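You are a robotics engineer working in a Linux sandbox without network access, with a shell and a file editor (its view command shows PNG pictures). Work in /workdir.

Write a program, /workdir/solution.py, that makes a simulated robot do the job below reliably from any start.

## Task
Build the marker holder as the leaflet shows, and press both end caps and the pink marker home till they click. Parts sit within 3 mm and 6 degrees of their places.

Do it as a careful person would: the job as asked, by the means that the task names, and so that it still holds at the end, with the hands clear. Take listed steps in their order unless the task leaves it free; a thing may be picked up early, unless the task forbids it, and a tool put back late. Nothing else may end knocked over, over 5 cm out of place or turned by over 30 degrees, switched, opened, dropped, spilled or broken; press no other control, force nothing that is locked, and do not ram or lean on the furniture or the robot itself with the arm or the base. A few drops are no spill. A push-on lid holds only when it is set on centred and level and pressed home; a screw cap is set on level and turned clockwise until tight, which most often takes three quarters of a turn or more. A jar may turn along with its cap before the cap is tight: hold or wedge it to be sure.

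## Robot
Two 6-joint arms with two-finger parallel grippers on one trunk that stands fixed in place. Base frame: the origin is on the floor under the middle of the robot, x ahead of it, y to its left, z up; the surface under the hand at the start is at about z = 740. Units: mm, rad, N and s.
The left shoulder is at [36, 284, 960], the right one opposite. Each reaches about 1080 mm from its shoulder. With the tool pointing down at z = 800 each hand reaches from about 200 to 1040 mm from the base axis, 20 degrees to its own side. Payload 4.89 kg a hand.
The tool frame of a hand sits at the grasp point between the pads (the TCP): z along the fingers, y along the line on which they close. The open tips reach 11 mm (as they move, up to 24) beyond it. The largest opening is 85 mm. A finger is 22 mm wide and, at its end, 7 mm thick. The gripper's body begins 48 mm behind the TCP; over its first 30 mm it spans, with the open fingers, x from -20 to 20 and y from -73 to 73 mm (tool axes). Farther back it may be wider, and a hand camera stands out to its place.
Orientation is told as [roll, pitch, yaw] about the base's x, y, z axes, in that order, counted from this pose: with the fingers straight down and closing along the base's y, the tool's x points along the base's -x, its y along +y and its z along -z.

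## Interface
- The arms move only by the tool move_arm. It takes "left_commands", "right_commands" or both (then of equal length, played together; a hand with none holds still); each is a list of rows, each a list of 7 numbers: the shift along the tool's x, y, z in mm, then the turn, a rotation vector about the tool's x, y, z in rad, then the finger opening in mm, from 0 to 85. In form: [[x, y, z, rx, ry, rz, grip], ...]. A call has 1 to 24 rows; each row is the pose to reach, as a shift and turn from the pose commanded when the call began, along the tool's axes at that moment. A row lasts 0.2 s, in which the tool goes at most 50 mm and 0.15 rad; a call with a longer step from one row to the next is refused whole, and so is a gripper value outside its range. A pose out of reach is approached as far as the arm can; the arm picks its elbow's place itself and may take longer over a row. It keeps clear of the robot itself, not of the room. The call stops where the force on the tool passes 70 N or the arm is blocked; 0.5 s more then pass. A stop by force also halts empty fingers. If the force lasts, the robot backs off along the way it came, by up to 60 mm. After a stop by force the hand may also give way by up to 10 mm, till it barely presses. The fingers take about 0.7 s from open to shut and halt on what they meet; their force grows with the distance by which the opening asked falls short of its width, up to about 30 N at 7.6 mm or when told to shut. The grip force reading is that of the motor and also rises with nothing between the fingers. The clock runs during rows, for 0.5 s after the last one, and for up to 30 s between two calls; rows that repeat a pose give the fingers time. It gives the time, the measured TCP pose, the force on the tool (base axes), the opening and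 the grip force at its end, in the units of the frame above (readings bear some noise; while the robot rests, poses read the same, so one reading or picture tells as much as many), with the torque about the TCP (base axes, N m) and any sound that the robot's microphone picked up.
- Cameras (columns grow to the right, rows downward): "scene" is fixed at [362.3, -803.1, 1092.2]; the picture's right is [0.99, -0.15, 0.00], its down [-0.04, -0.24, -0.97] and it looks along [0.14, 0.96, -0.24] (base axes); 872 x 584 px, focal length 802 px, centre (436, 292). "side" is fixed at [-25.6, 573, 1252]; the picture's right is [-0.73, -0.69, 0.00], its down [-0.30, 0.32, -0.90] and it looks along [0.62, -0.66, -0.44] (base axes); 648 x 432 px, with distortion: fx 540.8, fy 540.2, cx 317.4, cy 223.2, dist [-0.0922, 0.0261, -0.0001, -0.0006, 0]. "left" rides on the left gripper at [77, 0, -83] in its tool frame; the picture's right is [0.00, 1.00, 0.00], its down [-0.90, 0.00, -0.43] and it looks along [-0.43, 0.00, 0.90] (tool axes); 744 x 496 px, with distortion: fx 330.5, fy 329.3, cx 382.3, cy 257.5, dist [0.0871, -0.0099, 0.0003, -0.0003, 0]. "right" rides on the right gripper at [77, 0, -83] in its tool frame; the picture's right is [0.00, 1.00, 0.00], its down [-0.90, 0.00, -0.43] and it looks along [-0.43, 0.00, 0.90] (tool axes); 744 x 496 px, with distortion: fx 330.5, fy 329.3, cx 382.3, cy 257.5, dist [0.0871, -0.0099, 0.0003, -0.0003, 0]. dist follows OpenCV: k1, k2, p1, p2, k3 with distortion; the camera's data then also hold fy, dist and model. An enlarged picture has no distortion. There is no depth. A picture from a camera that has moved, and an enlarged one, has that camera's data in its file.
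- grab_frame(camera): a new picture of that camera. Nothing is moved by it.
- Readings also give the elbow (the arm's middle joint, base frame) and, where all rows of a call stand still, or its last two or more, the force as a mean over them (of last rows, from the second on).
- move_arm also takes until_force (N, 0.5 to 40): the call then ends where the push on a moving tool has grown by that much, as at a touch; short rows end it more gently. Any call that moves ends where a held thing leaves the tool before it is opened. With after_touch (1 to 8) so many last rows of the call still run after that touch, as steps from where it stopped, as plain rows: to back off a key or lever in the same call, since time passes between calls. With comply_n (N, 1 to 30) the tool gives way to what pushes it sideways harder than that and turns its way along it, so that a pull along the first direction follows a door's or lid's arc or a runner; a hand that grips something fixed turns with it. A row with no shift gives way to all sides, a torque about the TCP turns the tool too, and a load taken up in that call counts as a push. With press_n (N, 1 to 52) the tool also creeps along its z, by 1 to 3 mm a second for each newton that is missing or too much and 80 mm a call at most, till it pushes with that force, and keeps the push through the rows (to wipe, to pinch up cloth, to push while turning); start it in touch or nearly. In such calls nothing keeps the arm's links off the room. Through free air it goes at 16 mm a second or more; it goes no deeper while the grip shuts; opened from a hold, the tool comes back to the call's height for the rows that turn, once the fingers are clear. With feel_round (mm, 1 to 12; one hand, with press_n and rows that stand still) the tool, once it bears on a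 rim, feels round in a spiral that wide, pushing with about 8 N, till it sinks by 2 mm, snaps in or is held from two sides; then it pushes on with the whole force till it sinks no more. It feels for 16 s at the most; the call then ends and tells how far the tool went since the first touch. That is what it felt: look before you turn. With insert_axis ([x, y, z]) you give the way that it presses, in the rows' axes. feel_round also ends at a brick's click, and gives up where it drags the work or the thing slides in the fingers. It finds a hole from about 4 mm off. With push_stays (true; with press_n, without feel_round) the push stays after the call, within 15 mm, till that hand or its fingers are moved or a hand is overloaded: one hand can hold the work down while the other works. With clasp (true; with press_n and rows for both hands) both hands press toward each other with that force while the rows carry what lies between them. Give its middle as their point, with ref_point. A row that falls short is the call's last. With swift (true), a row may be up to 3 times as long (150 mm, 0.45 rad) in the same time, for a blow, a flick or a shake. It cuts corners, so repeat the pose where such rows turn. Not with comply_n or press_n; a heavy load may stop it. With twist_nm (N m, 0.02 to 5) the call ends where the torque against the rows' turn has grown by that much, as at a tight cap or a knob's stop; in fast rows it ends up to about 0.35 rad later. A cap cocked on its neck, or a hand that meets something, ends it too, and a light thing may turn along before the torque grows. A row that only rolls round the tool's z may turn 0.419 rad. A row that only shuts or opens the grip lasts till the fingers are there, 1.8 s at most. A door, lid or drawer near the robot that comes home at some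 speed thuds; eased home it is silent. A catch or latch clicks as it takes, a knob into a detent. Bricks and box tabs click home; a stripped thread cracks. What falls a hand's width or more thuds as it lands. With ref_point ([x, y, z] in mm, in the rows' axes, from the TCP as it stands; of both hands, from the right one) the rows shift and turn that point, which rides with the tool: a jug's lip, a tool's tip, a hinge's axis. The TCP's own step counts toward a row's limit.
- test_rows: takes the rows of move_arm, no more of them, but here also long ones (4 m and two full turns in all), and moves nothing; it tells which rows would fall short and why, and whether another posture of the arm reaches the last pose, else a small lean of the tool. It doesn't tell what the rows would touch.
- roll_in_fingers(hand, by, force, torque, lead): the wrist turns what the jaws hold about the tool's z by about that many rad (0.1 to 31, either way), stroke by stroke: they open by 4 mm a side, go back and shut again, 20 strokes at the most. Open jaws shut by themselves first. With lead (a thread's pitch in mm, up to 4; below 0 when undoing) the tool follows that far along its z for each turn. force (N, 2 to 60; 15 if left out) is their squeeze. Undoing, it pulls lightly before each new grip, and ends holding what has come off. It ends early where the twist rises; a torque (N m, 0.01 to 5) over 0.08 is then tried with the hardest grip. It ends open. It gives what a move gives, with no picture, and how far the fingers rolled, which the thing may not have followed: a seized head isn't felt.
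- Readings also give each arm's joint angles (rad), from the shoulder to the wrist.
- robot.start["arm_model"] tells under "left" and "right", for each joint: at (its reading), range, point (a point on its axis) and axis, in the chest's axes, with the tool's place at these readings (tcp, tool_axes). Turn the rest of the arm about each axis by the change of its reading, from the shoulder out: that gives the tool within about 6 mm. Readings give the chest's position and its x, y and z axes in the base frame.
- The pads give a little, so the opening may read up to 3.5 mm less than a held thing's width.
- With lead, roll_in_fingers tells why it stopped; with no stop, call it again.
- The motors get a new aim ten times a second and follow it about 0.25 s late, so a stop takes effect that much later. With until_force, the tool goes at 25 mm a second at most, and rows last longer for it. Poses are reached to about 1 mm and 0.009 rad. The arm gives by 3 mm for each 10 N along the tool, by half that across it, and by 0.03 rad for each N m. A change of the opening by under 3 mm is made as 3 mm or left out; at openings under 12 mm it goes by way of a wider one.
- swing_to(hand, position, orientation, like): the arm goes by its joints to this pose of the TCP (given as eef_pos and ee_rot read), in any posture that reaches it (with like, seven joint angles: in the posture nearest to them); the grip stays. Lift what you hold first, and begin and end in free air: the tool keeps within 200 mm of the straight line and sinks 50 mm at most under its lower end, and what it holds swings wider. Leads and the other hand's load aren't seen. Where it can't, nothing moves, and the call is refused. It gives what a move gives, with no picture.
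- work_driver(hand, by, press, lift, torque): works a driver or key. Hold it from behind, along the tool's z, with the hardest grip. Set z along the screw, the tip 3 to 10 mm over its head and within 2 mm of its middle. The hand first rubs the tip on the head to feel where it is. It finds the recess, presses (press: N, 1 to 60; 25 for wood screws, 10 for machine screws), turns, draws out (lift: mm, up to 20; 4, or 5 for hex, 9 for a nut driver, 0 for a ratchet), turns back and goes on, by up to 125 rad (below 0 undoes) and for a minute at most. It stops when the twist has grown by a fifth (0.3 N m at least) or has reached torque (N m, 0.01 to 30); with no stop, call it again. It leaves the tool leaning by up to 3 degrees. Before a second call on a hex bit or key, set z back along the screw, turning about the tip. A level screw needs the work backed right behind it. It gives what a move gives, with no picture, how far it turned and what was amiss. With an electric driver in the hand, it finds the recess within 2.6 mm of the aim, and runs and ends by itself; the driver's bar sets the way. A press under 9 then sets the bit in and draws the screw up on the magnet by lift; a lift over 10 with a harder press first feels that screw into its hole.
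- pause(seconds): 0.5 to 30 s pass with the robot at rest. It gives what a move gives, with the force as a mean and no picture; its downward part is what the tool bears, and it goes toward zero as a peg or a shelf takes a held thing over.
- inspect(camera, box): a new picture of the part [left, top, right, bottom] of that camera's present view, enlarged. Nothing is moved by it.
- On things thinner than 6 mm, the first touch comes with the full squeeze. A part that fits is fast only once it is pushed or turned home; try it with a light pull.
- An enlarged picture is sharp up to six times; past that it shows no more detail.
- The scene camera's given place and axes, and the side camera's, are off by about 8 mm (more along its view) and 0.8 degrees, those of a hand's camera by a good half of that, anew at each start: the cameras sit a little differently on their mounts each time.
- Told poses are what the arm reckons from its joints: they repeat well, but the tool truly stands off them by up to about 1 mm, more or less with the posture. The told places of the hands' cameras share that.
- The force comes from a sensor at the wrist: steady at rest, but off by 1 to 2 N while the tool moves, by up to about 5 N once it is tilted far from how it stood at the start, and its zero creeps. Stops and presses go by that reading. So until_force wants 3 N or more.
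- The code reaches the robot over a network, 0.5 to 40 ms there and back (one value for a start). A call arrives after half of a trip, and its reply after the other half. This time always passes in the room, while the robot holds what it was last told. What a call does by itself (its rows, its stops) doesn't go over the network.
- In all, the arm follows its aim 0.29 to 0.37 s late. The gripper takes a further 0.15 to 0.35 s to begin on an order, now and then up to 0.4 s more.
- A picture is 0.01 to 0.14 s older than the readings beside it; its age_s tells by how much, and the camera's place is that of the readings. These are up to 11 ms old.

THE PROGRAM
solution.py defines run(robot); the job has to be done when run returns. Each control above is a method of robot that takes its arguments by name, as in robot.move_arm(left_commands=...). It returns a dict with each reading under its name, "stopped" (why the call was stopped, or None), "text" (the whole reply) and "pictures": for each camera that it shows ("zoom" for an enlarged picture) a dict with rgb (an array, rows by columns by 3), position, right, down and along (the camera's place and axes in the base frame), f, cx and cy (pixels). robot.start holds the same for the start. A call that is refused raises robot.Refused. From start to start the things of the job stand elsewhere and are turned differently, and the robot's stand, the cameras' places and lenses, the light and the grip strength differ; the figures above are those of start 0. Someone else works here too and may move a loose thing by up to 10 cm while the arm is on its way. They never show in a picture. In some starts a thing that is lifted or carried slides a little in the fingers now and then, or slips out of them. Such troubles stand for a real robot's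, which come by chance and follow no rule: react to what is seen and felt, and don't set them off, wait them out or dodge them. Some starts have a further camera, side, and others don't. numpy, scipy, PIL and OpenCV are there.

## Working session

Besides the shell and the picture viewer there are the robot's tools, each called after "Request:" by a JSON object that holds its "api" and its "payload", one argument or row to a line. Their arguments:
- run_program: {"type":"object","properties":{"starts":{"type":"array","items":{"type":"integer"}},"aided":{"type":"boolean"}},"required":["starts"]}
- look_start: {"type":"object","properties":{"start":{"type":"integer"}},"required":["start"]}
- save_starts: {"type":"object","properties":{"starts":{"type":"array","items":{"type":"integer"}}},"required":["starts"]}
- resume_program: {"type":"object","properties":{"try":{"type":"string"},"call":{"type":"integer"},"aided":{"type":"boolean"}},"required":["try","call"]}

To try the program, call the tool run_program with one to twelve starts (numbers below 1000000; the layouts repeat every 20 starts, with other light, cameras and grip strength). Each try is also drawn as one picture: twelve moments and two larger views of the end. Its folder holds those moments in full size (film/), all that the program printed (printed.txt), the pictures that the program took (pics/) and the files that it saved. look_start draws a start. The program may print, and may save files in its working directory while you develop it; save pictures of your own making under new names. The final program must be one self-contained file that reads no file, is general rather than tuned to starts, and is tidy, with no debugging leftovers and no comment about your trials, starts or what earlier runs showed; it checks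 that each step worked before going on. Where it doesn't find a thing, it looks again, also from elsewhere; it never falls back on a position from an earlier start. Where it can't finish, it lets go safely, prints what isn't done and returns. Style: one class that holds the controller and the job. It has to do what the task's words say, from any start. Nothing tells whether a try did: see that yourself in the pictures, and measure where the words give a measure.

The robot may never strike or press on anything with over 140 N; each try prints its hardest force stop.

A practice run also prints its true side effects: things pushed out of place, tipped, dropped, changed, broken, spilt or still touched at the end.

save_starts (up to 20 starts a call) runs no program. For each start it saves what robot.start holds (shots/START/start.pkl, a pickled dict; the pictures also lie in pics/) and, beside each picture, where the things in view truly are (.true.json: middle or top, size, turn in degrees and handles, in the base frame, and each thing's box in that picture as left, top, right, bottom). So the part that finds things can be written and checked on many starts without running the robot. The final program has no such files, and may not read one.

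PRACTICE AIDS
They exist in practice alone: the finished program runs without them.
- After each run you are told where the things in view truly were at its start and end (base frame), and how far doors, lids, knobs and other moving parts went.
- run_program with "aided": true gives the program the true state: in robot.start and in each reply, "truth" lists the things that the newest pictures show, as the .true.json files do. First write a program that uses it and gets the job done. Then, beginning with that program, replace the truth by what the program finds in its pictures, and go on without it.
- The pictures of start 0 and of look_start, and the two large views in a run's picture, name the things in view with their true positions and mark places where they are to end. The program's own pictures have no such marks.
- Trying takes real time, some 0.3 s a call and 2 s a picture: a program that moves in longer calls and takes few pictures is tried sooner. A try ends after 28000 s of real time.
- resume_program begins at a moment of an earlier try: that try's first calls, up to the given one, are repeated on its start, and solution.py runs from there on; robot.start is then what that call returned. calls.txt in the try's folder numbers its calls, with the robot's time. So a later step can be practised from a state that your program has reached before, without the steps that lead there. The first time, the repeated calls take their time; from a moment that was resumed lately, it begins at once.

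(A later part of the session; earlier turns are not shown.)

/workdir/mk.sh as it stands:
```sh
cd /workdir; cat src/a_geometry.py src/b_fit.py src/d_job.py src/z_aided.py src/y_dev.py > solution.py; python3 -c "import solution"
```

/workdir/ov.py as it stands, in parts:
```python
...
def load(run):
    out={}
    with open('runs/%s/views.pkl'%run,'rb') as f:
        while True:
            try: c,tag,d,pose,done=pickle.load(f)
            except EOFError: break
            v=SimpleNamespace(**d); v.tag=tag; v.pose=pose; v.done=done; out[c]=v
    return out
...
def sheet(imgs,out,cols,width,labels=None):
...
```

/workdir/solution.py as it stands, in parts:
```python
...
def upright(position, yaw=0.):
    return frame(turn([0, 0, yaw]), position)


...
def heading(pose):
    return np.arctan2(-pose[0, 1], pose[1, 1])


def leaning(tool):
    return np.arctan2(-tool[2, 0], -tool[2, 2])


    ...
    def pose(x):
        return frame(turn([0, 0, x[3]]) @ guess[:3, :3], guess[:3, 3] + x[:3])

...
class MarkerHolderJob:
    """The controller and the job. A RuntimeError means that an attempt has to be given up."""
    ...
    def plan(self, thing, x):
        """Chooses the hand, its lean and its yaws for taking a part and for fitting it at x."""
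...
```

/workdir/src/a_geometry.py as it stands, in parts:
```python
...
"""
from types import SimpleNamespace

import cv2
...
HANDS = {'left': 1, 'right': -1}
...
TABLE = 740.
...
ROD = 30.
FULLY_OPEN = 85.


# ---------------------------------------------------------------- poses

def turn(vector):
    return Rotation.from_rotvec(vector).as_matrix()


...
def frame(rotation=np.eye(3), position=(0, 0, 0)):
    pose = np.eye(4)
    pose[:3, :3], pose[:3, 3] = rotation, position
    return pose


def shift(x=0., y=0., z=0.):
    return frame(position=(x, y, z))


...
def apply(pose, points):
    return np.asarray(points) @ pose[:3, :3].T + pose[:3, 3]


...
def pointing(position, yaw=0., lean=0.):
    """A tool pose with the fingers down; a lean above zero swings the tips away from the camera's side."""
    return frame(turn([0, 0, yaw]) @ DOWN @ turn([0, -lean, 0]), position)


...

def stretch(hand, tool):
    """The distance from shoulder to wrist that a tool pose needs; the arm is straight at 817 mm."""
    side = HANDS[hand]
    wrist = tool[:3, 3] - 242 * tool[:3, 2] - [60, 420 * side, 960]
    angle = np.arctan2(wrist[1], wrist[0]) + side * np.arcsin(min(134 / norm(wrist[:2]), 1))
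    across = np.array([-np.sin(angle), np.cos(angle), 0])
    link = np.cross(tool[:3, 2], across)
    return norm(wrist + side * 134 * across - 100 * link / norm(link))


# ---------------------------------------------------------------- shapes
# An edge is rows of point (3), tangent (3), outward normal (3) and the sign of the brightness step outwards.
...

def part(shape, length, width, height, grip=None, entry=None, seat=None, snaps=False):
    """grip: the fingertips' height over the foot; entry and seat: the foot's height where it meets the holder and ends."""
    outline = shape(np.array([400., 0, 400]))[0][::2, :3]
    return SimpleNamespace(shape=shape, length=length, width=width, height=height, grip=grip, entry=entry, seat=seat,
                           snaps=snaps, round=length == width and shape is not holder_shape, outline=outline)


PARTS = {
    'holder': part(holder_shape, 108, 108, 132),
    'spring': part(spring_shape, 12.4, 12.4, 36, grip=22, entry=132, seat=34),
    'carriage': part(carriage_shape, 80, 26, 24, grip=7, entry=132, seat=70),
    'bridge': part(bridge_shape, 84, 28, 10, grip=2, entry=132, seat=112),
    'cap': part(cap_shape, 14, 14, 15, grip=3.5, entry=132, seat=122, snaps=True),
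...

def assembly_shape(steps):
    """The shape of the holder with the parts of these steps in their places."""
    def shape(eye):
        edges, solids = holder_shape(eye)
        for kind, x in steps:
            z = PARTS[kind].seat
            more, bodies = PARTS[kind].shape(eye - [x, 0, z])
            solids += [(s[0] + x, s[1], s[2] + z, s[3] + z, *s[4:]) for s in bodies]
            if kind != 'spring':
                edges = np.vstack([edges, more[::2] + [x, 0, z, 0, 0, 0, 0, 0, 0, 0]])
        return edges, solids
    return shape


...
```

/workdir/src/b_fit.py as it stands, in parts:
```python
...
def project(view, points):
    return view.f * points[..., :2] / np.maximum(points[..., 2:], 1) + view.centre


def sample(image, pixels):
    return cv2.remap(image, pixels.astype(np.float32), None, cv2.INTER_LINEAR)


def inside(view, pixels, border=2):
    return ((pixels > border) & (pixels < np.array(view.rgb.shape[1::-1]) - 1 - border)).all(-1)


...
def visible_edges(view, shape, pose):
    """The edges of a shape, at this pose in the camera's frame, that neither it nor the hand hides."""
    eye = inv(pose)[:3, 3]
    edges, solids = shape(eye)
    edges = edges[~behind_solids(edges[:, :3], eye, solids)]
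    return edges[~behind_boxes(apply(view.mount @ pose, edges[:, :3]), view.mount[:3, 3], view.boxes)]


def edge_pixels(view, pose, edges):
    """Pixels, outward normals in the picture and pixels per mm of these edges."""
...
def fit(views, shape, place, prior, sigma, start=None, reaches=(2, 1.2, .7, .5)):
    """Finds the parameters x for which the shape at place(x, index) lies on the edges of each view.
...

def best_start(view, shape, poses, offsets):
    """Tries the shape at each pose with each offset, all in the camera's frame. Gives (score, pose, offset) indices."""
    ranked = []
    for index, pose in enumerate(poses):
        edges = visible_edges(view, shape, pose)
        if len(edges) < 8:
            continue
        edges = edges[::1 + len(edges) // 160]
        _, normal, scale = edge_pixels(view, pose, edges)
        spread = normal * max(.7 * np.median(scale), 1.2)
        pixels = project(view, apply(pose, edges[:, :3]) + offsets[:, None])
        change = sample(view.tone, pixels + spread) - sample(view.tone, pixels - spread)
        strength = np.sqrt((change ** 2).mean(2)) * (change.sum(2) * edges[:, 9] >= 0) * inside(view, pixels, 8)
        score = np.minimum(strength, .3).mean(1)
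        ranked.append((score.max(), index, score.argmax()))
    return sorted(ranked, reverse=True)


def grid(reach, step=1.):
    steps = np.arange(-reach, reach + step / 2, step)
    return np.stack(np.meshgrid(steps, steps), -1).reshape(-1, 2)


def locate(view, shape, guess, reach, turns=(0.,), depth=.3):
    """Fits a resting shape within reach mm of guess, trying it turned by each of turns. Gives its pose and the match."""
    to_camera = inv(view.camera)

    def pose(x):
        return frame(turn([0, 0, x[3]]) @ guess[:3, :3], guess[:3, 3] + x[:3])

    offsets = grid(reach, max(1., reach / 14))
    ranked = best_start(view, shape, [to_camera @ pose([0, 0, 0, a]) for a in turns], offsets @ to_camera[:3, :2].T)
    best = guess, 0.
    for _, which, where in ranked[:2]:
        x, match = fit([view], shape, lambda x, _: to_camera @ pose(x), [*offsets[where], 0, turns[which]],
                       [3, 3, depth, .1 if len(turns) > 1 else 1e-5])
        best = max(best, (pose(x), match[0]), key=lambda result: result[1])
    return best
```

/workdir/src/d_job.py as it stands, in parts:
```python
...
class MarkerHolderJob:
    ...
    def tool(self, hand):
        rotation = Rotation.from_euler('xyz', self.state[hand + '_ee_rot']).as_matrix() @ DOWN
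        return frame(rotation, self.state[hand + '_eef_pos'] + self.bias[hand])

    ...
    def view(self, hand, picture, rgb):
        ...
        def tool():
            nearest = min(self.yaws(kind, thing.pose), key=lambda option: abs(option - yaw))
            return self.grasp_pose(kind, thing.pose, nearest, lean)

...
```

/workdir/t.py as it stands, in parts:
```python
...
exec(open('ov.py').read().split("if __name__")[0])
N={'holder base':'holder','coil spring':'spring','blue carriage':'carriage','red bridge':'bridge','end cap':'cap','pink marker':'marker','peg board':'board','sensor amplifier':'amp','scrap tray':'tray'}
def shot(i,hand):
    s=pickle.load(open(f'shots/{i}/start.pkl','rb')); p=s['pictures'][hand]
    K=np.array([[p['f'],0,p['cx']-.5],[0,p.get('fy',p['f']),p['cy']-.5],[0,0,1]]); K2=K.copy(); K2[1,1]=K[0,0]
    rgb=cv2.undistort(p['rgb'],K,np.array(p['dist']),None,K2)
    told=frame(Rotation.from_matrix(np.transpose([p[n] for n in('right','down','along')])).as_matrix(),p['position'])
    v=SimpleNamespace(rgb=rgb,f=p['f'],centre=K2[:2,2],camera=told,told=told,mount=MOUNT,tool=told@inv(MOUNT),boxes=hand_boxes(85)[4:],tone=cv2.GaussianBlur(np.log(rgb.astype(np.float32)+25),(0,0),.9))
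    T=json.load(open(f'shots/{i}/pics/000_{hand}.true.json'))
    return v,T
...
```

View /workdir/my/a.png

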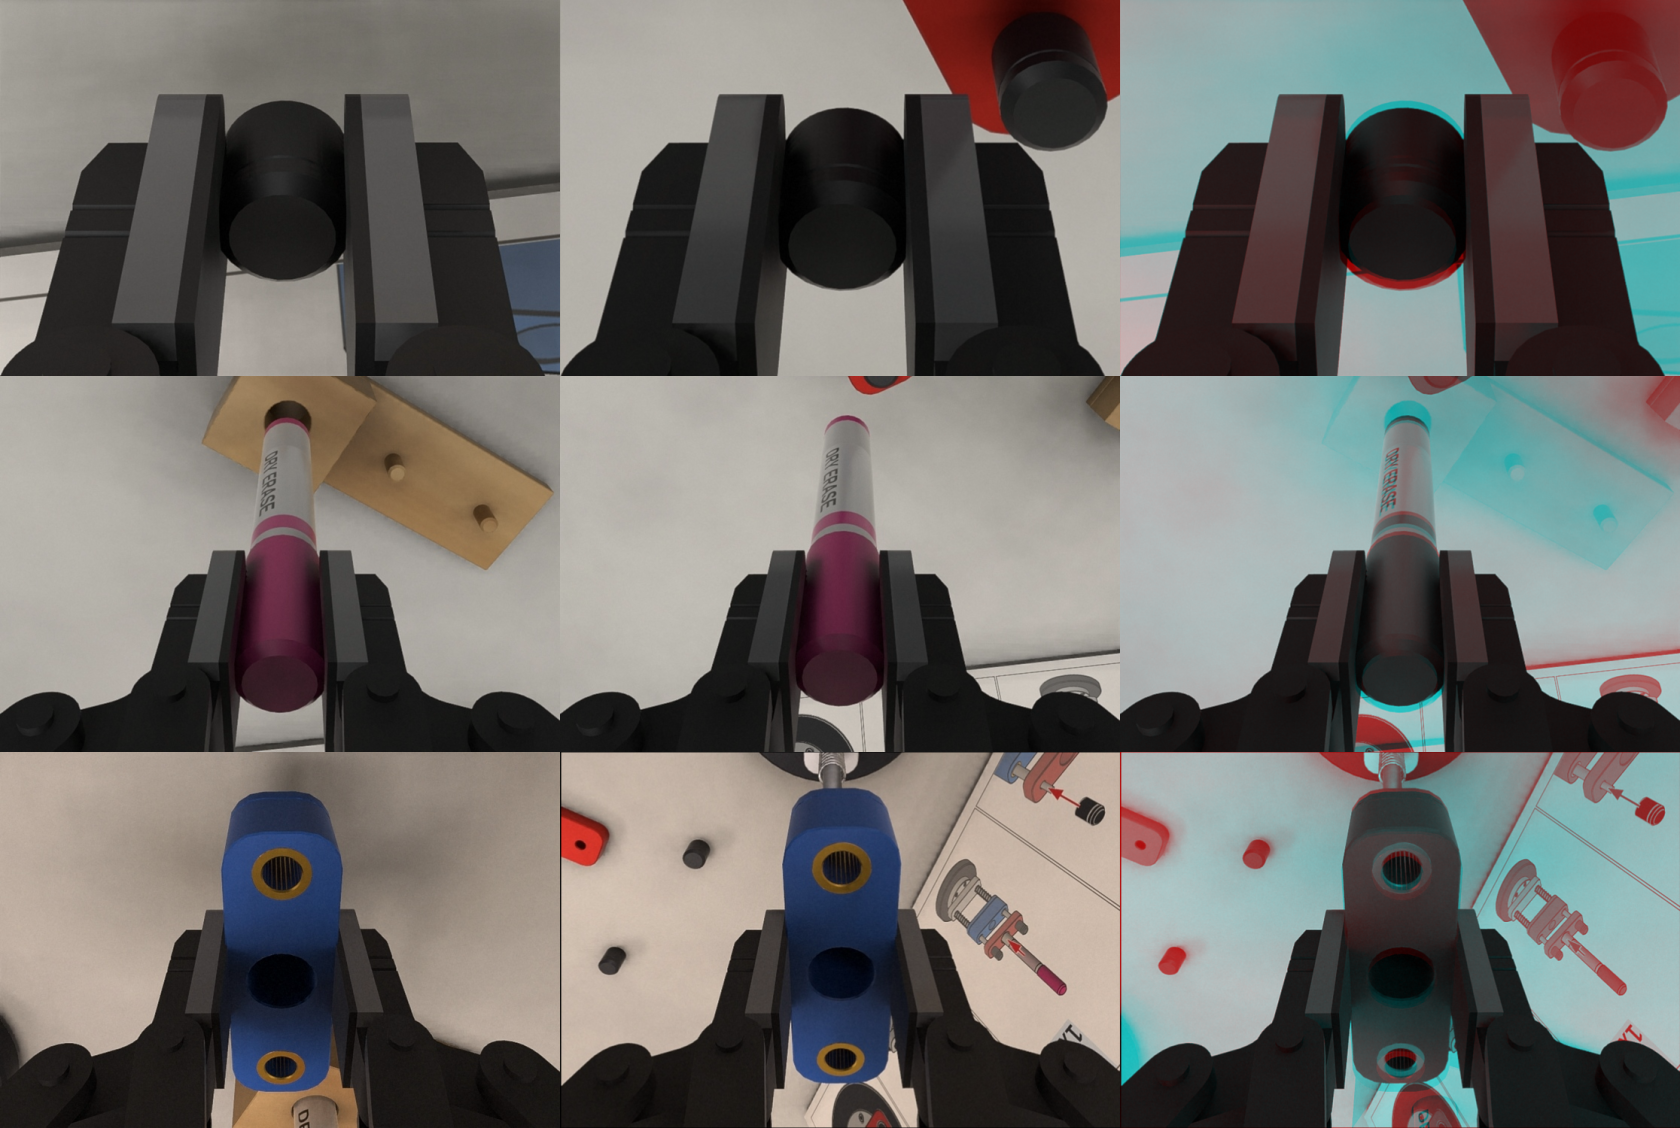

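```bash
cd /workdir; cat > t2.py <<'EOF'
from t import *
import time
def layout(i):
    out={}
    for j in (i,i+20):
      for f in glob.glob(f'shots/{j}/pics/*.true.json'):
        for t in json.load(open(f))['things']:
            if t['name'] in N or t['name']=='holder leaflet': out[t['name'],tuple(np.round(np.array(t['centre'])/8))]=t
    return list(out.values())
if __name__=='__main__':
  for i in range(20):
    T=layout(i); H=[t for t in T if t['name']=='holder base'][0]; L=[t for t in T if t['name']=='holder leaflet']
    def minlean(hand,p,z):
        for lean in np.arange(0,.9,.06):
            if min(stretch(hand,pointing((p[0],p[1],z),yaw,lean)) for yaw in np.radians(np.arange(-90,91,15)))<795: return lean
        return 9
    h={k:minlean(k,H['centre'],950) for k in HANDS}
    worst=max((min(max(h[k],minlean(k,t['centre'],880)) for k in HANDS),N[t['name']],t['centre'][:2]) for t in T if N.get(t['name']) in PARTS)
    P=np.array([t['centre'][:2] for t in T if N.get(t['name']) in PARTS])
    print(i,'holder',H['centre'][:2],H['yaw'],{k:round(float(v),2) for k,v in h.items()},'worst',round(float(worst[0]),2),worst[1:],'x',P[:,0].min(),P[:,0].max(),'leaf',L[0]['centre'][:2] if L else None,len(P))
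EOF
python3 t2.py
```

```text
0 holder [550.0, -17.0] 113.0 {'left': 0.0, 'right': 0.0} worst 0.0 ('spring', [454.0, 73.0]) x 370.0 603.0 leaf [821.0, 51.0] 9
1 holder [482.0, -158.0] -38.0 {'left': 0.0, 'right': 0.0} worst 0.0 ('spring', [533.0, 165.0]) x 287.0 533.0 leaf [700.0, -155.0] 8
2 holder [515.0, 38.0] -65.0 {'left': 0.0, 'right': 0.0} worst 0.0 ('spring', [478.0, 151.0]) x 352.0 537.0 leaf [724.0, -81.0] 8
3 holder [590.0, -213.0] 39.0 {'left': 0.0, 'right': 0.0} worst 0.0 ('spring', [759.0, 169.0]) x 590.0 759.0 leaf [897.0, -93.0] 8
4 holder [755.0, 117.0] -84.0 {'left': 0.0, 'right': 0.06} worst 0.18 ('spring', [935.0, -99.0]) x 755.0 935.0 leaf None 8
5 holder [368.0, -216.0] 39.0 {'left': 0.0, 'right': 0.0} worst 0.0 ('spring', [475.0, 38.0]) x 320.0 475.0 leaf [695.0, 99.0] 9
6 holder [336.0, -82.0] 25.0 {'left': 0.0, 'right': 0.0} worst 0.0 ('spring', [538.0, 80.0]) x 312.0 572.0 leaf [722.0, 37.0] 8
7 holder [431.0, -119.0] -124.0 {'left': 0.0, 'right': 0.0} worst 0.0 ('spring', [643.0, 3.0]) x 394.0 661.0 leaf [833.0, -4.0] 8
8 holder [540.0, -129.0] -72.0 {'left': 0.0, 'right': 0.0} worst 0.0 ('spring', [489.0, 4.0]) x 291.0 573.0 leaf [764.0, 37.0] 8
9 holder [482.0, 91.0] 95.0 {'left': 0.0, 'right': 0.0} worst 0.0 ('spring', [470.0, 193.0]) x 258.0 502.0 leaf [717.0, 47.0] 8
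10 holder [395.0, -7.0] -5.0 {'left': 0.0, 'right': 0.0} worst 0.0 ('spring', [497.0, 147.0]) x 395.0 598.0 leaf [819.0, -21.0] 8
11 holder [310.0, 30.0] 128.0 {'left': 0.0, 'right': 0.0} worst 0.0 ('spring', [296.0, 185.0]) x 282.0 625.0 leaf [726.0, -28.0] 8
12 holder [484.0, -27.0] -80.0 {'left': 0.0, 'right': 0.0} worst 0.0 ('spring', [600.0, 203.0]) x 308.0 621.0 leaf [752.0, 63.0] 8
13 holder [461.0, -94.0] -94.0 {'left': 0.0, 'right': 0.0} worst 0.0 ('spring', [516.0, 0.0]) x 328.0 516.0 leaf [689.0, -101.0] 8
14 holder [376.0, 8.0] -110.0 {'left': 0.0, 'right': 0.0} worst 0.0 ('spring', [458.0, 155.0]) x 376.0 573.0 leaf [761.0, 32.0] 8
15 holder [462.0, -82.0] 29.0 {'left': 0.0, 'right': 0.0} worst 0.0 ('spring', [418.0, 172.0]) x 343.0 601.0 leaf [768.0, -3.0] 8
16 holder [387.0, -7.0] 172.0 {'left': 0.0, 'right': 0.0} worst 0.0 ('spring', [486.0, 135.0]) x 240.0 498.0 leaf [712.0, -75.0] 8
17 holder [805.0, 5.0] -96.0 {'left': 0.0, 'right': 0.0} worst 0.0 ('spring', [892.0, 145.0]) x 645.0 892.0 leaf None 9
18 holder [341.0, 22.0] 70.0 {'left': 0.0, 'right': 0.0} worst 0.0 ('spring', [378.0, 211.0]) x 245.0 547.0 leaf [719.0, -85.0] 8
19 holder [376.0, 93.0] -22.0 {'left': 0.0, 'right': 0.0} worst 0.0 ('spring', [570.0, 45.0]) x 376.0 578.0 leaf [753.0, -105.0] 8
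```

```bash
cd /workdir; tail -5 runs/012_start4/calls.txt | cut -c1-400; grep -c test_rows runs/012_start4/calls.txt; cat > t3.py <<'EOF'
from t2 import *
import solution as S
J=S.MarkerHolderJob.__new__(S.MarkerHolderJob)
J.things=[SimpleNamespace(kind=N[t['name']],pose=upright([*t['centre'][:2],t['foot_top_z'][0]],np.radians(t['yaw']))) for t in layout(4) if N.get(t['name']) in PARTS]
J.panels=[];J.fixtures=np.zeros((0,3));J.done=[];J.active='left';J.lens={};J.note=print
sp=[t for t in J.things if t.kind=='spring' and t.pose[0,3]>900][0]
def ir(hand,poses): print(hand,[p[:3,3].round() for p in poses],round(heading(poses[0]),2),round(leaning(poses[0]),2),[round(stretch(hand,p)) for p in poses]); return True
J.in_reach=ir
print(J.plan(sp,-30))
EOF
python3 t3.py
```

```text
110 55.2 s test_rows
111 55.2 s test_rows
112 55.2 s test_rows
113 55.3 s test_rows
114 55.3 s test_rows
75
right [array([ 927., -101.,  888.]), array([ 927., -101.,  788.])] 0.26 0.36 [744, 735]
right [array([744., 149., 934.]), array([744., 149., 834.])] -0.26 0.36 [756, 739]
plan spring right 0.36 0.2617993877991494 -0.2617993877991494 5.491044688301928
('right', 0.36, np.float64(0.2617993877991494), np.float64(-0.2617993877991494))
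```

```bash
cd /workdir; cat > src/c_find.py <<'EOF'
# ---------------------------------------------------------------- finding things in wide pictures

def rays(view, pixels):
    return np.concatenate([(pixels - view.centre) / view.f, np.ones_like(pixels[..., :1])], -1) @ view.camera[:3, :3].T


def on_level(view, pixels, z):
    """Where the rays through these pixels meet the level z."""
    ray = rays(view, np.asarray(pixels, float))
    return view.camera[:3, 3] + ray * (z - view.camera[2, 3]) / np.minimum(ray[..., 2:], -.05)


def open_table(view, clouds):
    """Marks the pixels that show the work area, but for those that the hand or one of the point clouds covers."""
    height, width = view.rgb.shape[:2]
    ground = on_level(view, np.mgrid[:width, :height].T, TABLE)
    free = ((ground[..., 0] > 130) & (ground[..., 0] < 1120) & (np.abs(ground[..., 1]) < 480)).astype(np.uint8)
    for cloud in clouds + [apply(view.tool, box[:3] + (box[3:] + 2) * CORNERS) for box in view.boxes]:
        points = apply(inv(view.camera), cloud)
        if (points[:, 2] > 20).sum() > 2:
            cv2.fillConvexPoly(free, cv2.convexHull(project(view, points[points[:, 2] > 20]).astype(np.int32)), 0)
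    return cv2.erode(free, np.ones((5, 5), np.uint8)) > 0


def colour_masks(view, free):
    """For each kind of thing, the free pixels that have its colour, reckoned against the table's."""
    tone = cv2.GaussianBlur(np.log(view.rgb.astype(np.float32) + 4), (0, 0), .8)
    tone -= np.median(tone[free], 0)
    light, red, blue = tone.mean(2), tone[..., 0] - tone[..., 1], tone[..., 2] - tone[..., 1]
    plain = np.hypot(red, blue) < .22
    dark = (light < -.75) & (np.hypot(red, blue) < .35)
    levels = np.clip(light * 60 + 160, 0, 255).astype(np.uint8)
    detail = np.abs(levels - cv2.medianBlur(levels, 35).astype(np.float32)) / 60
    masks = {'holder': dark, 'cap': dark, 'carriage': blue - red > .55, 'bridge': (red > .7) & (blue < .15),
             'marker': (red > .45) & (blue > .22), 'board': (red > .1) & (red < .45) & (blue < -.2),
             'spring': (cv2.GaussianBlur(np.minimum(detail, .4) * plain, (0, 0), 1.5) > .15) & plain}
    return {kind: mask & free for kind, mask in masks.items()}


def spots(view, masks, kind):
    """The middle pixels of the patches whose colour and size suit this kind, the likeliest first."""
    count, labels, stats, middles = cv2.connectedComponentsWithStats(masks[kind].astype(np.uint8))
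    least, usual, most = PARTS[kind].area
    found = []
    for label in np.flatnonzero(stats[1:, cv2.CC_STAT_AREA] > 15) + 1:
        patch = labels == label
        outline = on_level(view, cv2.convexHull(cv2.findNonZero(patch.astype(np.uint8)))[:, 0], TABLE + PARTS[kind].spot)
        area = cv2.contourArea(outline[:, :2].astype(np.float32))
        middle, radius = cv2.minEnclosingCircle(cv2.findNonZero(patch.astype(np.uint8)))
        if least < area < most and not (kind == 'spring' and masks['cap'][patch].mean() > .55):
            found.append((abs(np.log(area / usual)), middle, area))
    return [(middle, area) for _, middle, area in sorted(found)]
EOF
cat > t3.py <<'EOF'
from t2 import *
import itertools
CORNERS=np.array(list(itertools.product((-1,1),repeat=3)))
exec(open('src/c_find.py').read())
for k,(a,s) in {'holder':((4000,9500,16000),8),'spring':((50,350,1300),18),'cap':((90,250,600),8),'carriage':((800,2400,5500),14),'bridge':((800,2300,4000),7),'marker':((120,600,3000),105)}.items(): PARTS[k].area=a; PARTS[k].spot=s
import sys
stat={k:[0,0,0,[]] for k in PARTS}; ims=[]; labs=[]
for i in range(40):
  T=layout(i%20)
  L=[t for t in T if t['name']=='holder leaflet']
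  if not L: continue
  u,h=np.meshgrid(np.arange(-225,226,25),np.arange(0,276,15)); panel=apply(upright([*L[0]['centre'][:2],740],np.radians(L[0]['yaw'])),np.c_[u.ravel(),h.ravel()*.5-100,h.ravel()])
  for hand in HANDS:
    v,_=shot(i,hand); free=open_table(v,[panel])
    if free.mean()<.1: continue
    M=colour_masks(v,free); img=v.rgb.copy(); img[~free]//=2; bad=False
    for k in PARTS:
        S=spots(v,M,k); used=set()
        for t in T:
            if N.get(t['name'])!=k: continue
            c=apply(inv(v.camera),[*t['centre'][:2],740+PARTS[k].spot]); p=project(v,c)
            if c[2]<50 or not inside(v,p,25) or not free[int(p[1])-12:int(p[1])+12,int(p[0])-12:int(p[0])+12].all(): continue
            d=[norm(on_level(v,m,740+PARTS[k].spot)[:2]-t['centre'][:2]) for m,a in S]
            stat[k][0]+=1
            if d and min(d)<22: stat[k][1]+=1; used.add(int(np.argmin(d))); stat[k][3].append((min(d),S[int(np.argmin(d))][1]))
            else: bad=True; cv2.circle(img,tuple(map(int,p)),22,(255,0,0),2); cv2.putText(img,k,tuple(map(int,p+20)),0,.6,(255,0,0),2)
        stat[k][2]+=len(S)-len(used)
        for m,a in S: cv2.circle(img,tuple(map(int,m)),10,(0,255,0) if k=='spring' else (255,255,0),1)
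    if bad: ims.append(img[:330]); labs.append((i,hand))
for k,s in stat.items(): print(k,'visible',s[0],'found',s[1],'false',s[2],'err/area pct',np.percentile(s[3],[0,10,50,90,100],axis=0).T.round())
print(len(ims)); sheet(ims[:12],'my/a.png',3,620,labs)
EOF
time python3 t3.py
```

```text
holder visible 28 found 18 false 24 err/area pct [[1.000e+00 2.000e+00 5.000e+00 1.100e+01 1.400e+01]
 [8.463e+03 8.547e+03 9.260e+03 9.676e+03 9.811e+03]]
spring visible 45 found 42 false 803 err/area pct [[  1.   2.   6.  11.  16.]
 [ 56. 192. 330. 643. 841.]]
carriage visible 17 found 17 false 38 err/area pct [[2.000e+00 2.000e+00 5.000e+00 9.000e+00 2.000e+01]
 [1.531e+03 1.808e+03 2.122e+03 2.349e+03 2.566e+03]]
bridge visible 32 found 31 false 20 err/area pct [[1.000e+00 2.000e+00 7.000e+00 1.300e+01 2.100e+01]
 [1.564e+03 1.667e+03 2.357e+03 2.778e+03 2.915e+03]]
cap visible 63 found 56 false 92 err/area pct [[  0.   2.   5.  11.  14.]
 [119. 133. 196. 233. 279.]]
marker visible 20 found 19 false 4 err/area pct [[  2.   3.   5.   8.  10.]
 [256. 266. 311. 455. 727.]]
19
real	0m16.951s
user	0m16.920s
sys	0m0.540s
```

View /workdir/my/a.png

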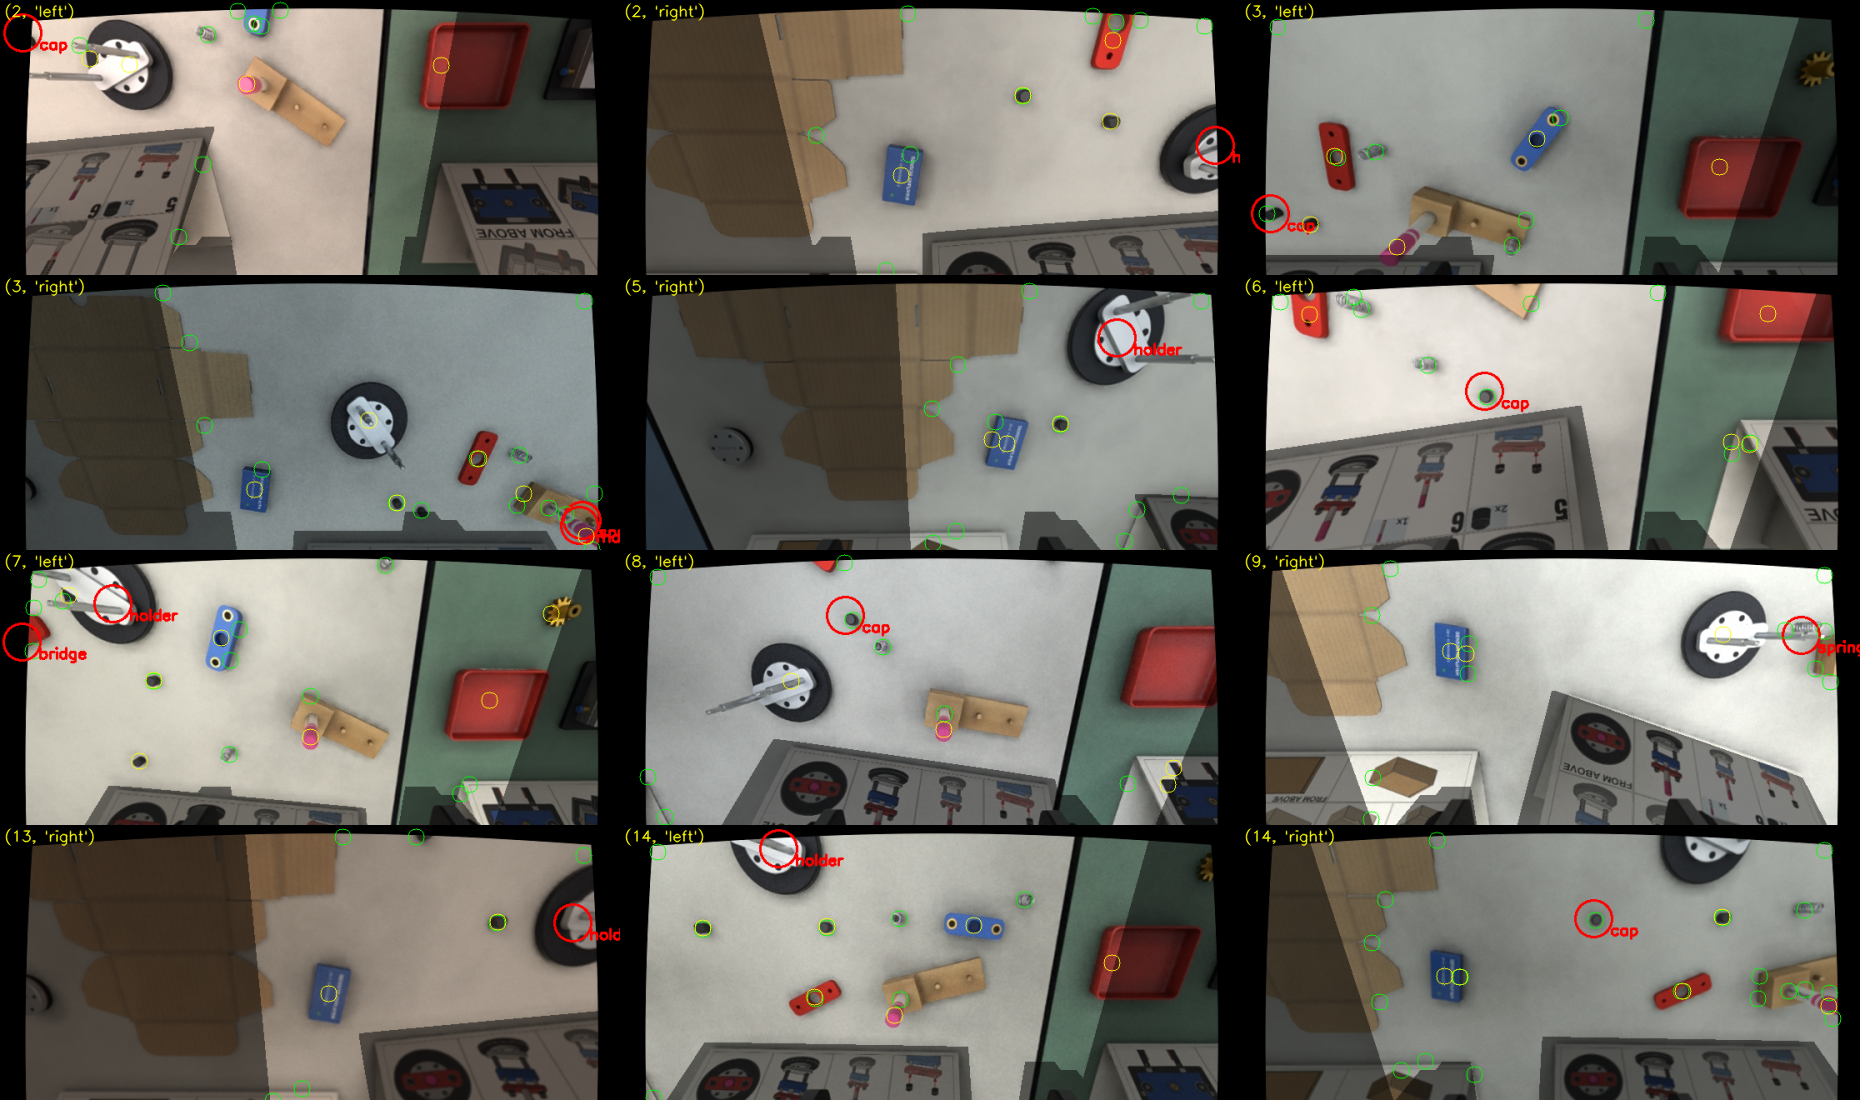

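```bash
cd /workdir; cp -r src src_old; python3 - <<'EOF'
s=open('src/a_geometry.py').read()
s=s.replace("from types import SimpleNamespace\n","from itertools import product\nfrom types import SimpleNamespace\n")
s=s.replace("FULLY_OPEN = 85.\n","FULLY_OPEN = 85.\nLEAFLET_HEIGHT, LEAFLET_SLANT = 270., .505\nCORNERS = np.array(list(product((-1, 1), repeat=3)))\n")
old=s[s.index("def stretch("):s.index("# ---------------------------------------------------------------- shapes")]
s=s.replace(old,'''def wrist_joints(hand, tool):
    """The middles of the three wrist joints for a tool pose, from the hand back, and the arm's shoulder."""
    side = HANDS[hand]
    shoulder, last = np.array([60., 420 * side, 960]), tool[:3, 3] - 242 * tool[:3, 2]
    out = (last - shoulder)[:2]
    angle = np.arctan2(out[1], out[0]) + side * np.arcsin(min(134 / norm(out), 1))
    across = np.array([-np.sin(angle), np.cos(angle), 0])
    link = np.cross(tool[:3, 2], across)
    middle = last - 100 * link / norm(link)
    return np.array([last, middle, middle + side * 134 * across]), shoulder


def stretch(hand, tool):
    """The distance from shoulder to wrist that a tool pose needs; the arm is straight at 817 mm."""
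    joints, shoulder = wrist_joints(hand, tool)
    return norm(joints[2] - shoulder)


''')
old=s[s.index("def part("):s.index("STEPS =")]
s=s.replace(old,'''def part(shape, size, patch, area, grip=None, entry=None, seat=None, snaps=False):
    """patch, area: how far over the foot its telling colour lies, and how large that looks (least, usual, most).
    grip: the fingertips' height over the foot. entry, seat: the foot's height where it meets the holder and ends."""
    length, width, height = size
    return SimpleNamespace(shape=shape, length=length, width=width, height=height, patch=patch, area=area, grip=grip,
                           entry=entry, seat=seat, snaps=snaps, round=length == width and shape is not holder_shape,
                           outline=shape(np.array([400., 0, 400]))[0][::2, :3])


PARTS = {
    'holder': part(holder_shape, (108, 108, 132), 8, (6000, 9300, 14000)),
    'carriage': part(carriage_shape, (80, 26, 24), 12, (900, 2200, 5000), grip=7, entry=132, seat=70),
    'bridge': part(bridge_shape, (84, 28, 10), 5, (800, 2300, 4000), grip=2, entry=132, seat=112),
    'marker': part(marker_shape, (17.5, 17.5, 118), 98, (130, 500, 2200), grip=88, entry=122, seat=75, snaps=True),
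    'cap': part(cap_shape, (14, 14, 15), 7.5, (80, 220, 600), grip=3.5, entry=132, seat=122, snaps=True),
    'spring': part(spring_shape, (12.4, 12.4, 36), 18, (50, 350, 1300), grip=22, entry=132, seat=34),
}
''')
s=s.replace('''def assembly_shape(''','''def resting(kind, yaw, roll=0., floor=TABLE):
    """The pose of a part over the origin that rests on floor: upright, or rolled by a quarter or half a turn."""
    spec = PARTS[kind]
    rise = (spec.width * abs(np.sin(roll)) + spec.height * abs(np.cos(roll))) / 2
    return frame(turn([0, 0, yaw]) @ turn([roll, 0, 0]), (0, 0, floor + rise)) @ shift(z=-spec.height / 2)


def assembly_shape(''')
open('src/a_geometry.py','w').write(s)

s=open('src/b_fit.py').read()
s=s[:s.index("def best_start(")]+'''def best_start(view, shape, poses, offsets):
    """Tries the shape at each pose with each offset, all in the camera's frame. Gives (score, pose, offset) indices."""
    ranked = []
    for index, pose in enumerate(poses):
        edges = visible_edges(view, shape, pose)
        if len(edges) < 8:
            continue
        edges = edges[::1 + len(edges) // 160]
        _, normal, scale = edge_pixels(view, pose, edges)
        spread = normal * max(.7 * np.median(scale), 1.2)
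        pixels = project(view, apply(pose, edges[:, :3]) + offsets[:, None])
        change = sample(view.tone, pixels + spread) - sample(view.tone, pixels - spread)
        strength = np.sqrt((change ** 2).mean(2)) * (change.sum(2) * edges[:, 9] >= 0) * inside(view, pixels, 8)
        score = np.minimum(strength, .3).mean(1)
        ranked.append((score.max(), index, score.argmax()))
    return sorted(ranked, reverse=True)


def grid(reach, step=1.):
    steps = np.arange(-reach, reach + step / 2, step)
    return np.stack(np.meshgrid(steps, steps), -1).reshape(-1, 2)


def locate(view, shape, guesses, reach, depth=.3):
    """Fits a resting shape within reach mm of one of the guessed poses. Gives the match and its pose."""
    to_camera, offsets = inv(view.camera), grid(reach, max(1., reach / 14))
    ranked = best_start(view, shape, [to_camera @ guess for guess in guesses], offsets @ to_camera[:3, :2].T)
    results = [(0., guesses[0])]
    for _, which, where in ranked[:3]:
        def pose(x):
            return frame(turn([0, 0, x[3]]) @ guesses[which][:3, :3], guesses[which][:3, 3] + x[:3])

        x, match = fit([view], shape, lambda x, _: to_camera @ pose(x), [*offsets[where], 0, 0],
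                       [3, 3, depth, .1 if len(guesses) > 1 else 1e-5])
        results.append((match[0], pose(x)))
    return max(results, key=lambda result: result[0])


'''
open('src/b_fit.py','w').write(s)
EOF
cat > src/c_find.py <<'EOF'
# ---------------------------------------------------------------- finding things in wide pictures

def rays(view, pixels):
    return np.concatenate([(pixels - view.centre) / view.f, np.ones_like(pixels[..., :1])], -1) @ view.camera[:3, :3].T


def on_level(view, pixels, z):
    """Where the rays through these pixels meet the level z."""
    ray = rays(view, np.asarray(pixels, float))
    return view.camera[:3, 3] + ray * (z - view.camera[2, 3]) / np.minimum(ray[..., 2:], -.05)


def covered(view, clouds):
    """Marks the pixels that the hull of one of these point clouds covers."""
    mask = np.zeros(view.rgb.shape[:2], np.uint8)
    for cloud in clouds:
        points = apply(inv(view.camera), cloud)
        if (points[:, 2] > 20).sum() > 2:
            cv2.fillConvexPoly(mask, cv2.convexHull(project(view, points[points[:, 2] > 20]).astype(np.int32)), 1)
    return mask > 0


def hand_clouds(view):
    return [apply(view.tool, box[:3] + (box[3:] + 3) * CORNERS) for box in view.boxes]


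def work_area(view, clouds):
    """Marks the pixels that show the table within the arms' reach, but for those under the hand or these clouds."""
    height, width = view.rgb.shape[:2]
    x, y, _ = on_level(view, np.mgrid[:width, :height].T, TABLE).transpose(2, 0, 1)
    free = (x > 130) & (x < 1120) & (np.abs(y) < 480) & (view.rgb.max(2) > 0)
    free &= ~covered(view, clouds + hand_clouds(view))
    return cv2.erode(free.astype(np.uint8), np.ones((5, 5), np.uint8)) > 0


def colour_masks(view, table):
    """For each kind of thing, the pixels that have its colour, reckoned against the pixels marked as table."""
    tone = cv2.GaussianBlur(np.log(view.rgb.astype(np.float32) + 4), (0, 0), .8)
    tone -= np.median(tone[table], 0)
    light, red, blue = tone.mean(2), tone[..., 0] - tone[..., 1], tone[..., 2] - tone[..., 1]
    plain, grey = np.hypot(red, blue) < .22, np.hypot(red, blue) < .35
    levels = np.clip(light * 60 + 160, 0, 255).astype(np.uint8)
    detail = np.abs(levels - cv2.medianBlur(levels, 35).astype(np.float32)) / 60
    return {'holder': (light < -.7) & grey, 'cap': (light < -.5) & grey, 'carriage': blue - red > .55,
            'bridge': (red > .7) & (blue < .15), 'marker': (red > .45) & (blue > .22),
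            'spring': (cv2.GaussianBlur(np.minimum(detail, .4) * plain, (0, 0), 1.5) > .14) & plain,
            'wood': (red > .1) & (red < .45) & (blue < -.2)}


def patches(view, mask, kind):
    """The middle pixels of the mask's patches whose size suits this kind, the likeliest first."""
    least, usual, most = PARTS[kind].area
    found = []
    for contour in cv2.findContours(mask.astype(np.uint8), cv2.RETR_EXTERNAL, cv2.CHAIN_APPROX_SIMPLE)[0]:
        outline = on_level(view, cv2.convexHull(contour)[:, 0], TABLE + PARTS[kind].patch)[:, :2].astype(np.float32)
        area, (_, sides, _) = cv2.contourArea(outline), cv2.minAreaRect(outline)
        if least < area < most and min(sides) > 6 and max(sides) < 130 + 30 * (kind == 'holder'):
            found.append((abs(np.log(area / usual)), cv2.minEnclosingCircle(contour)[0]))
    return [middle for _, middle in sorted(found)]


def dark_share(view, cloud):
    """How much of a cloud's outline is as dark as an end cap."""
    within = covered(view, [cloud])
    return colour_masks(view, ~within)['cap'][within].mean() if within.any() else 0.


def raised_points(first, second):
    """The places of the details above the table that two views from a little apart both show."""
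    a, b = (cv2.cvtColor(view.rgb, cv2.COLOR_RGB2GRAY) for view in (first, second))
    start = cv2.goodFeaturesToTrack(a, 1200, .01, 5, mask=(~covered(first, hand_clouds(first))).astype(np.uint8))
    if start is None:
        return np.zeros((0, 3))
    end, found, _ = cv2.calcOpticalFlowPyrLK(a, b, start, None, winSize=(15, 15), maxLevel=4)
    back = cv2.calcOpticalFlowPyrLK(b, a, end, None, winSize=(15, 15), maxLevel=4)[0]
    good = (found[:, 0] > 0) & (norm(back - start, axis=2)[:, 0] < .5)
    u, v = rays(first, start[good, 0]), rays(second, end[good, 0])
    base, normal = second.camera[:3, 3] - first.camera[:3, 3], np.cross(u, v)
    depth = (np.cross(base, v) * normal).sum(1) / np.maximum((normal ** 2).sum(1), 1e-12)
    points = first.camera[:3, 3] + u * depth[:, None]
    meet = np.abs(normal @ base) < norm(normal, axis=1) * depth / first.f
    return points[meet & (points[:, 2] > TABLE + 20) & (points[:, 2] < TABLE + LEAFLET_HEIGHT)]


def leaflets(points):
    """Point clouds of the slanting leaflets on which these points lie."""
    clouds, bins = [], np.arange(-400, 1800, 5)

    def feet(angle):
        return points[:, :2] @ [np.cos(angle), np.sin(angle)] - LEAFLET_SLANT * (points[:, 2] - TABLE)

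    while len(points) > 40:
        angles = np.radians(np.arange(-50, 51))
        votes = np.array([np.convolve(np.histogram(feet(angle), bins)[0], np.ones(3), 'same') for angle in angles])
        which, where = np.unravel_index(votes.argmax(), votes.shape)
        if votes.max() < 40:
            break
        angle, foot = angles[which], bins[where] + 2.5
        sideways, off = points[:, :2] @ [-np.sin(angle), np.cos(angle)], np.abs(feet(angle) - foot)
        row = np.sort(sideways[off < 8])
        row = max(np.split(row, np.flatnonzero(np.diff(row) > 70) + 1), key=len)
        own = (sideways >= row[0] - 30) & (sideways <= row[-1] + 30)
        if len(row) > 30 and np.ptp(row) > 90 and np.ptp(points[own & (off < 8), 2]) > 35:
            y, z = np.meshgrid(np.linspace(row[0] - 30, row[-1] + 30, 30), np.linspace(0, LEAFLET_HEIGHT, 19))
            clouds.append(apply(upright((0, 0, TABLE), angle), np.c_[foot + LEAFLET_SLANT * z.ravel(), y.ravel(), z.ravel()]))
        points = points[~own | (off > 25)]
    return clouds


EOF
python3 - <<'EOF'
import pickle,numpy as np
P=np.array([[*s['left_eef_pos'],*s['right_eef_pos'],*s['left_ee_rot'],*s['right_ee_rot']] for s in (pickle.load(open(f'/workdir/shots/{i}/start.pkl','rb')) for i in range(40))])
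np.set_printoptions(precision=2,suppress=True,linewidth=200); print(P.min(0)); print(P.max(0)); print(P[[4,17,3],:6])
EOF
```

```text
[ 507.8   -4.2  989.   466.1 -469.4  988.1   -0.    -0.     0.    -0.    -0.    -0. ]
[ 703.3   363.3  1094.6   714.4  -127.4  1091.5     0.      0.      0.      0.      0.01    0.01]
[[ 610.6  266.8 1085.   654.9 -307.  1005.5]
 [ 632.7  269.9 1006.5  675.  -329.6 1089.1]
 [ 638.1  229.8 1000.2  587.3 -279.5 1071.8]]
```

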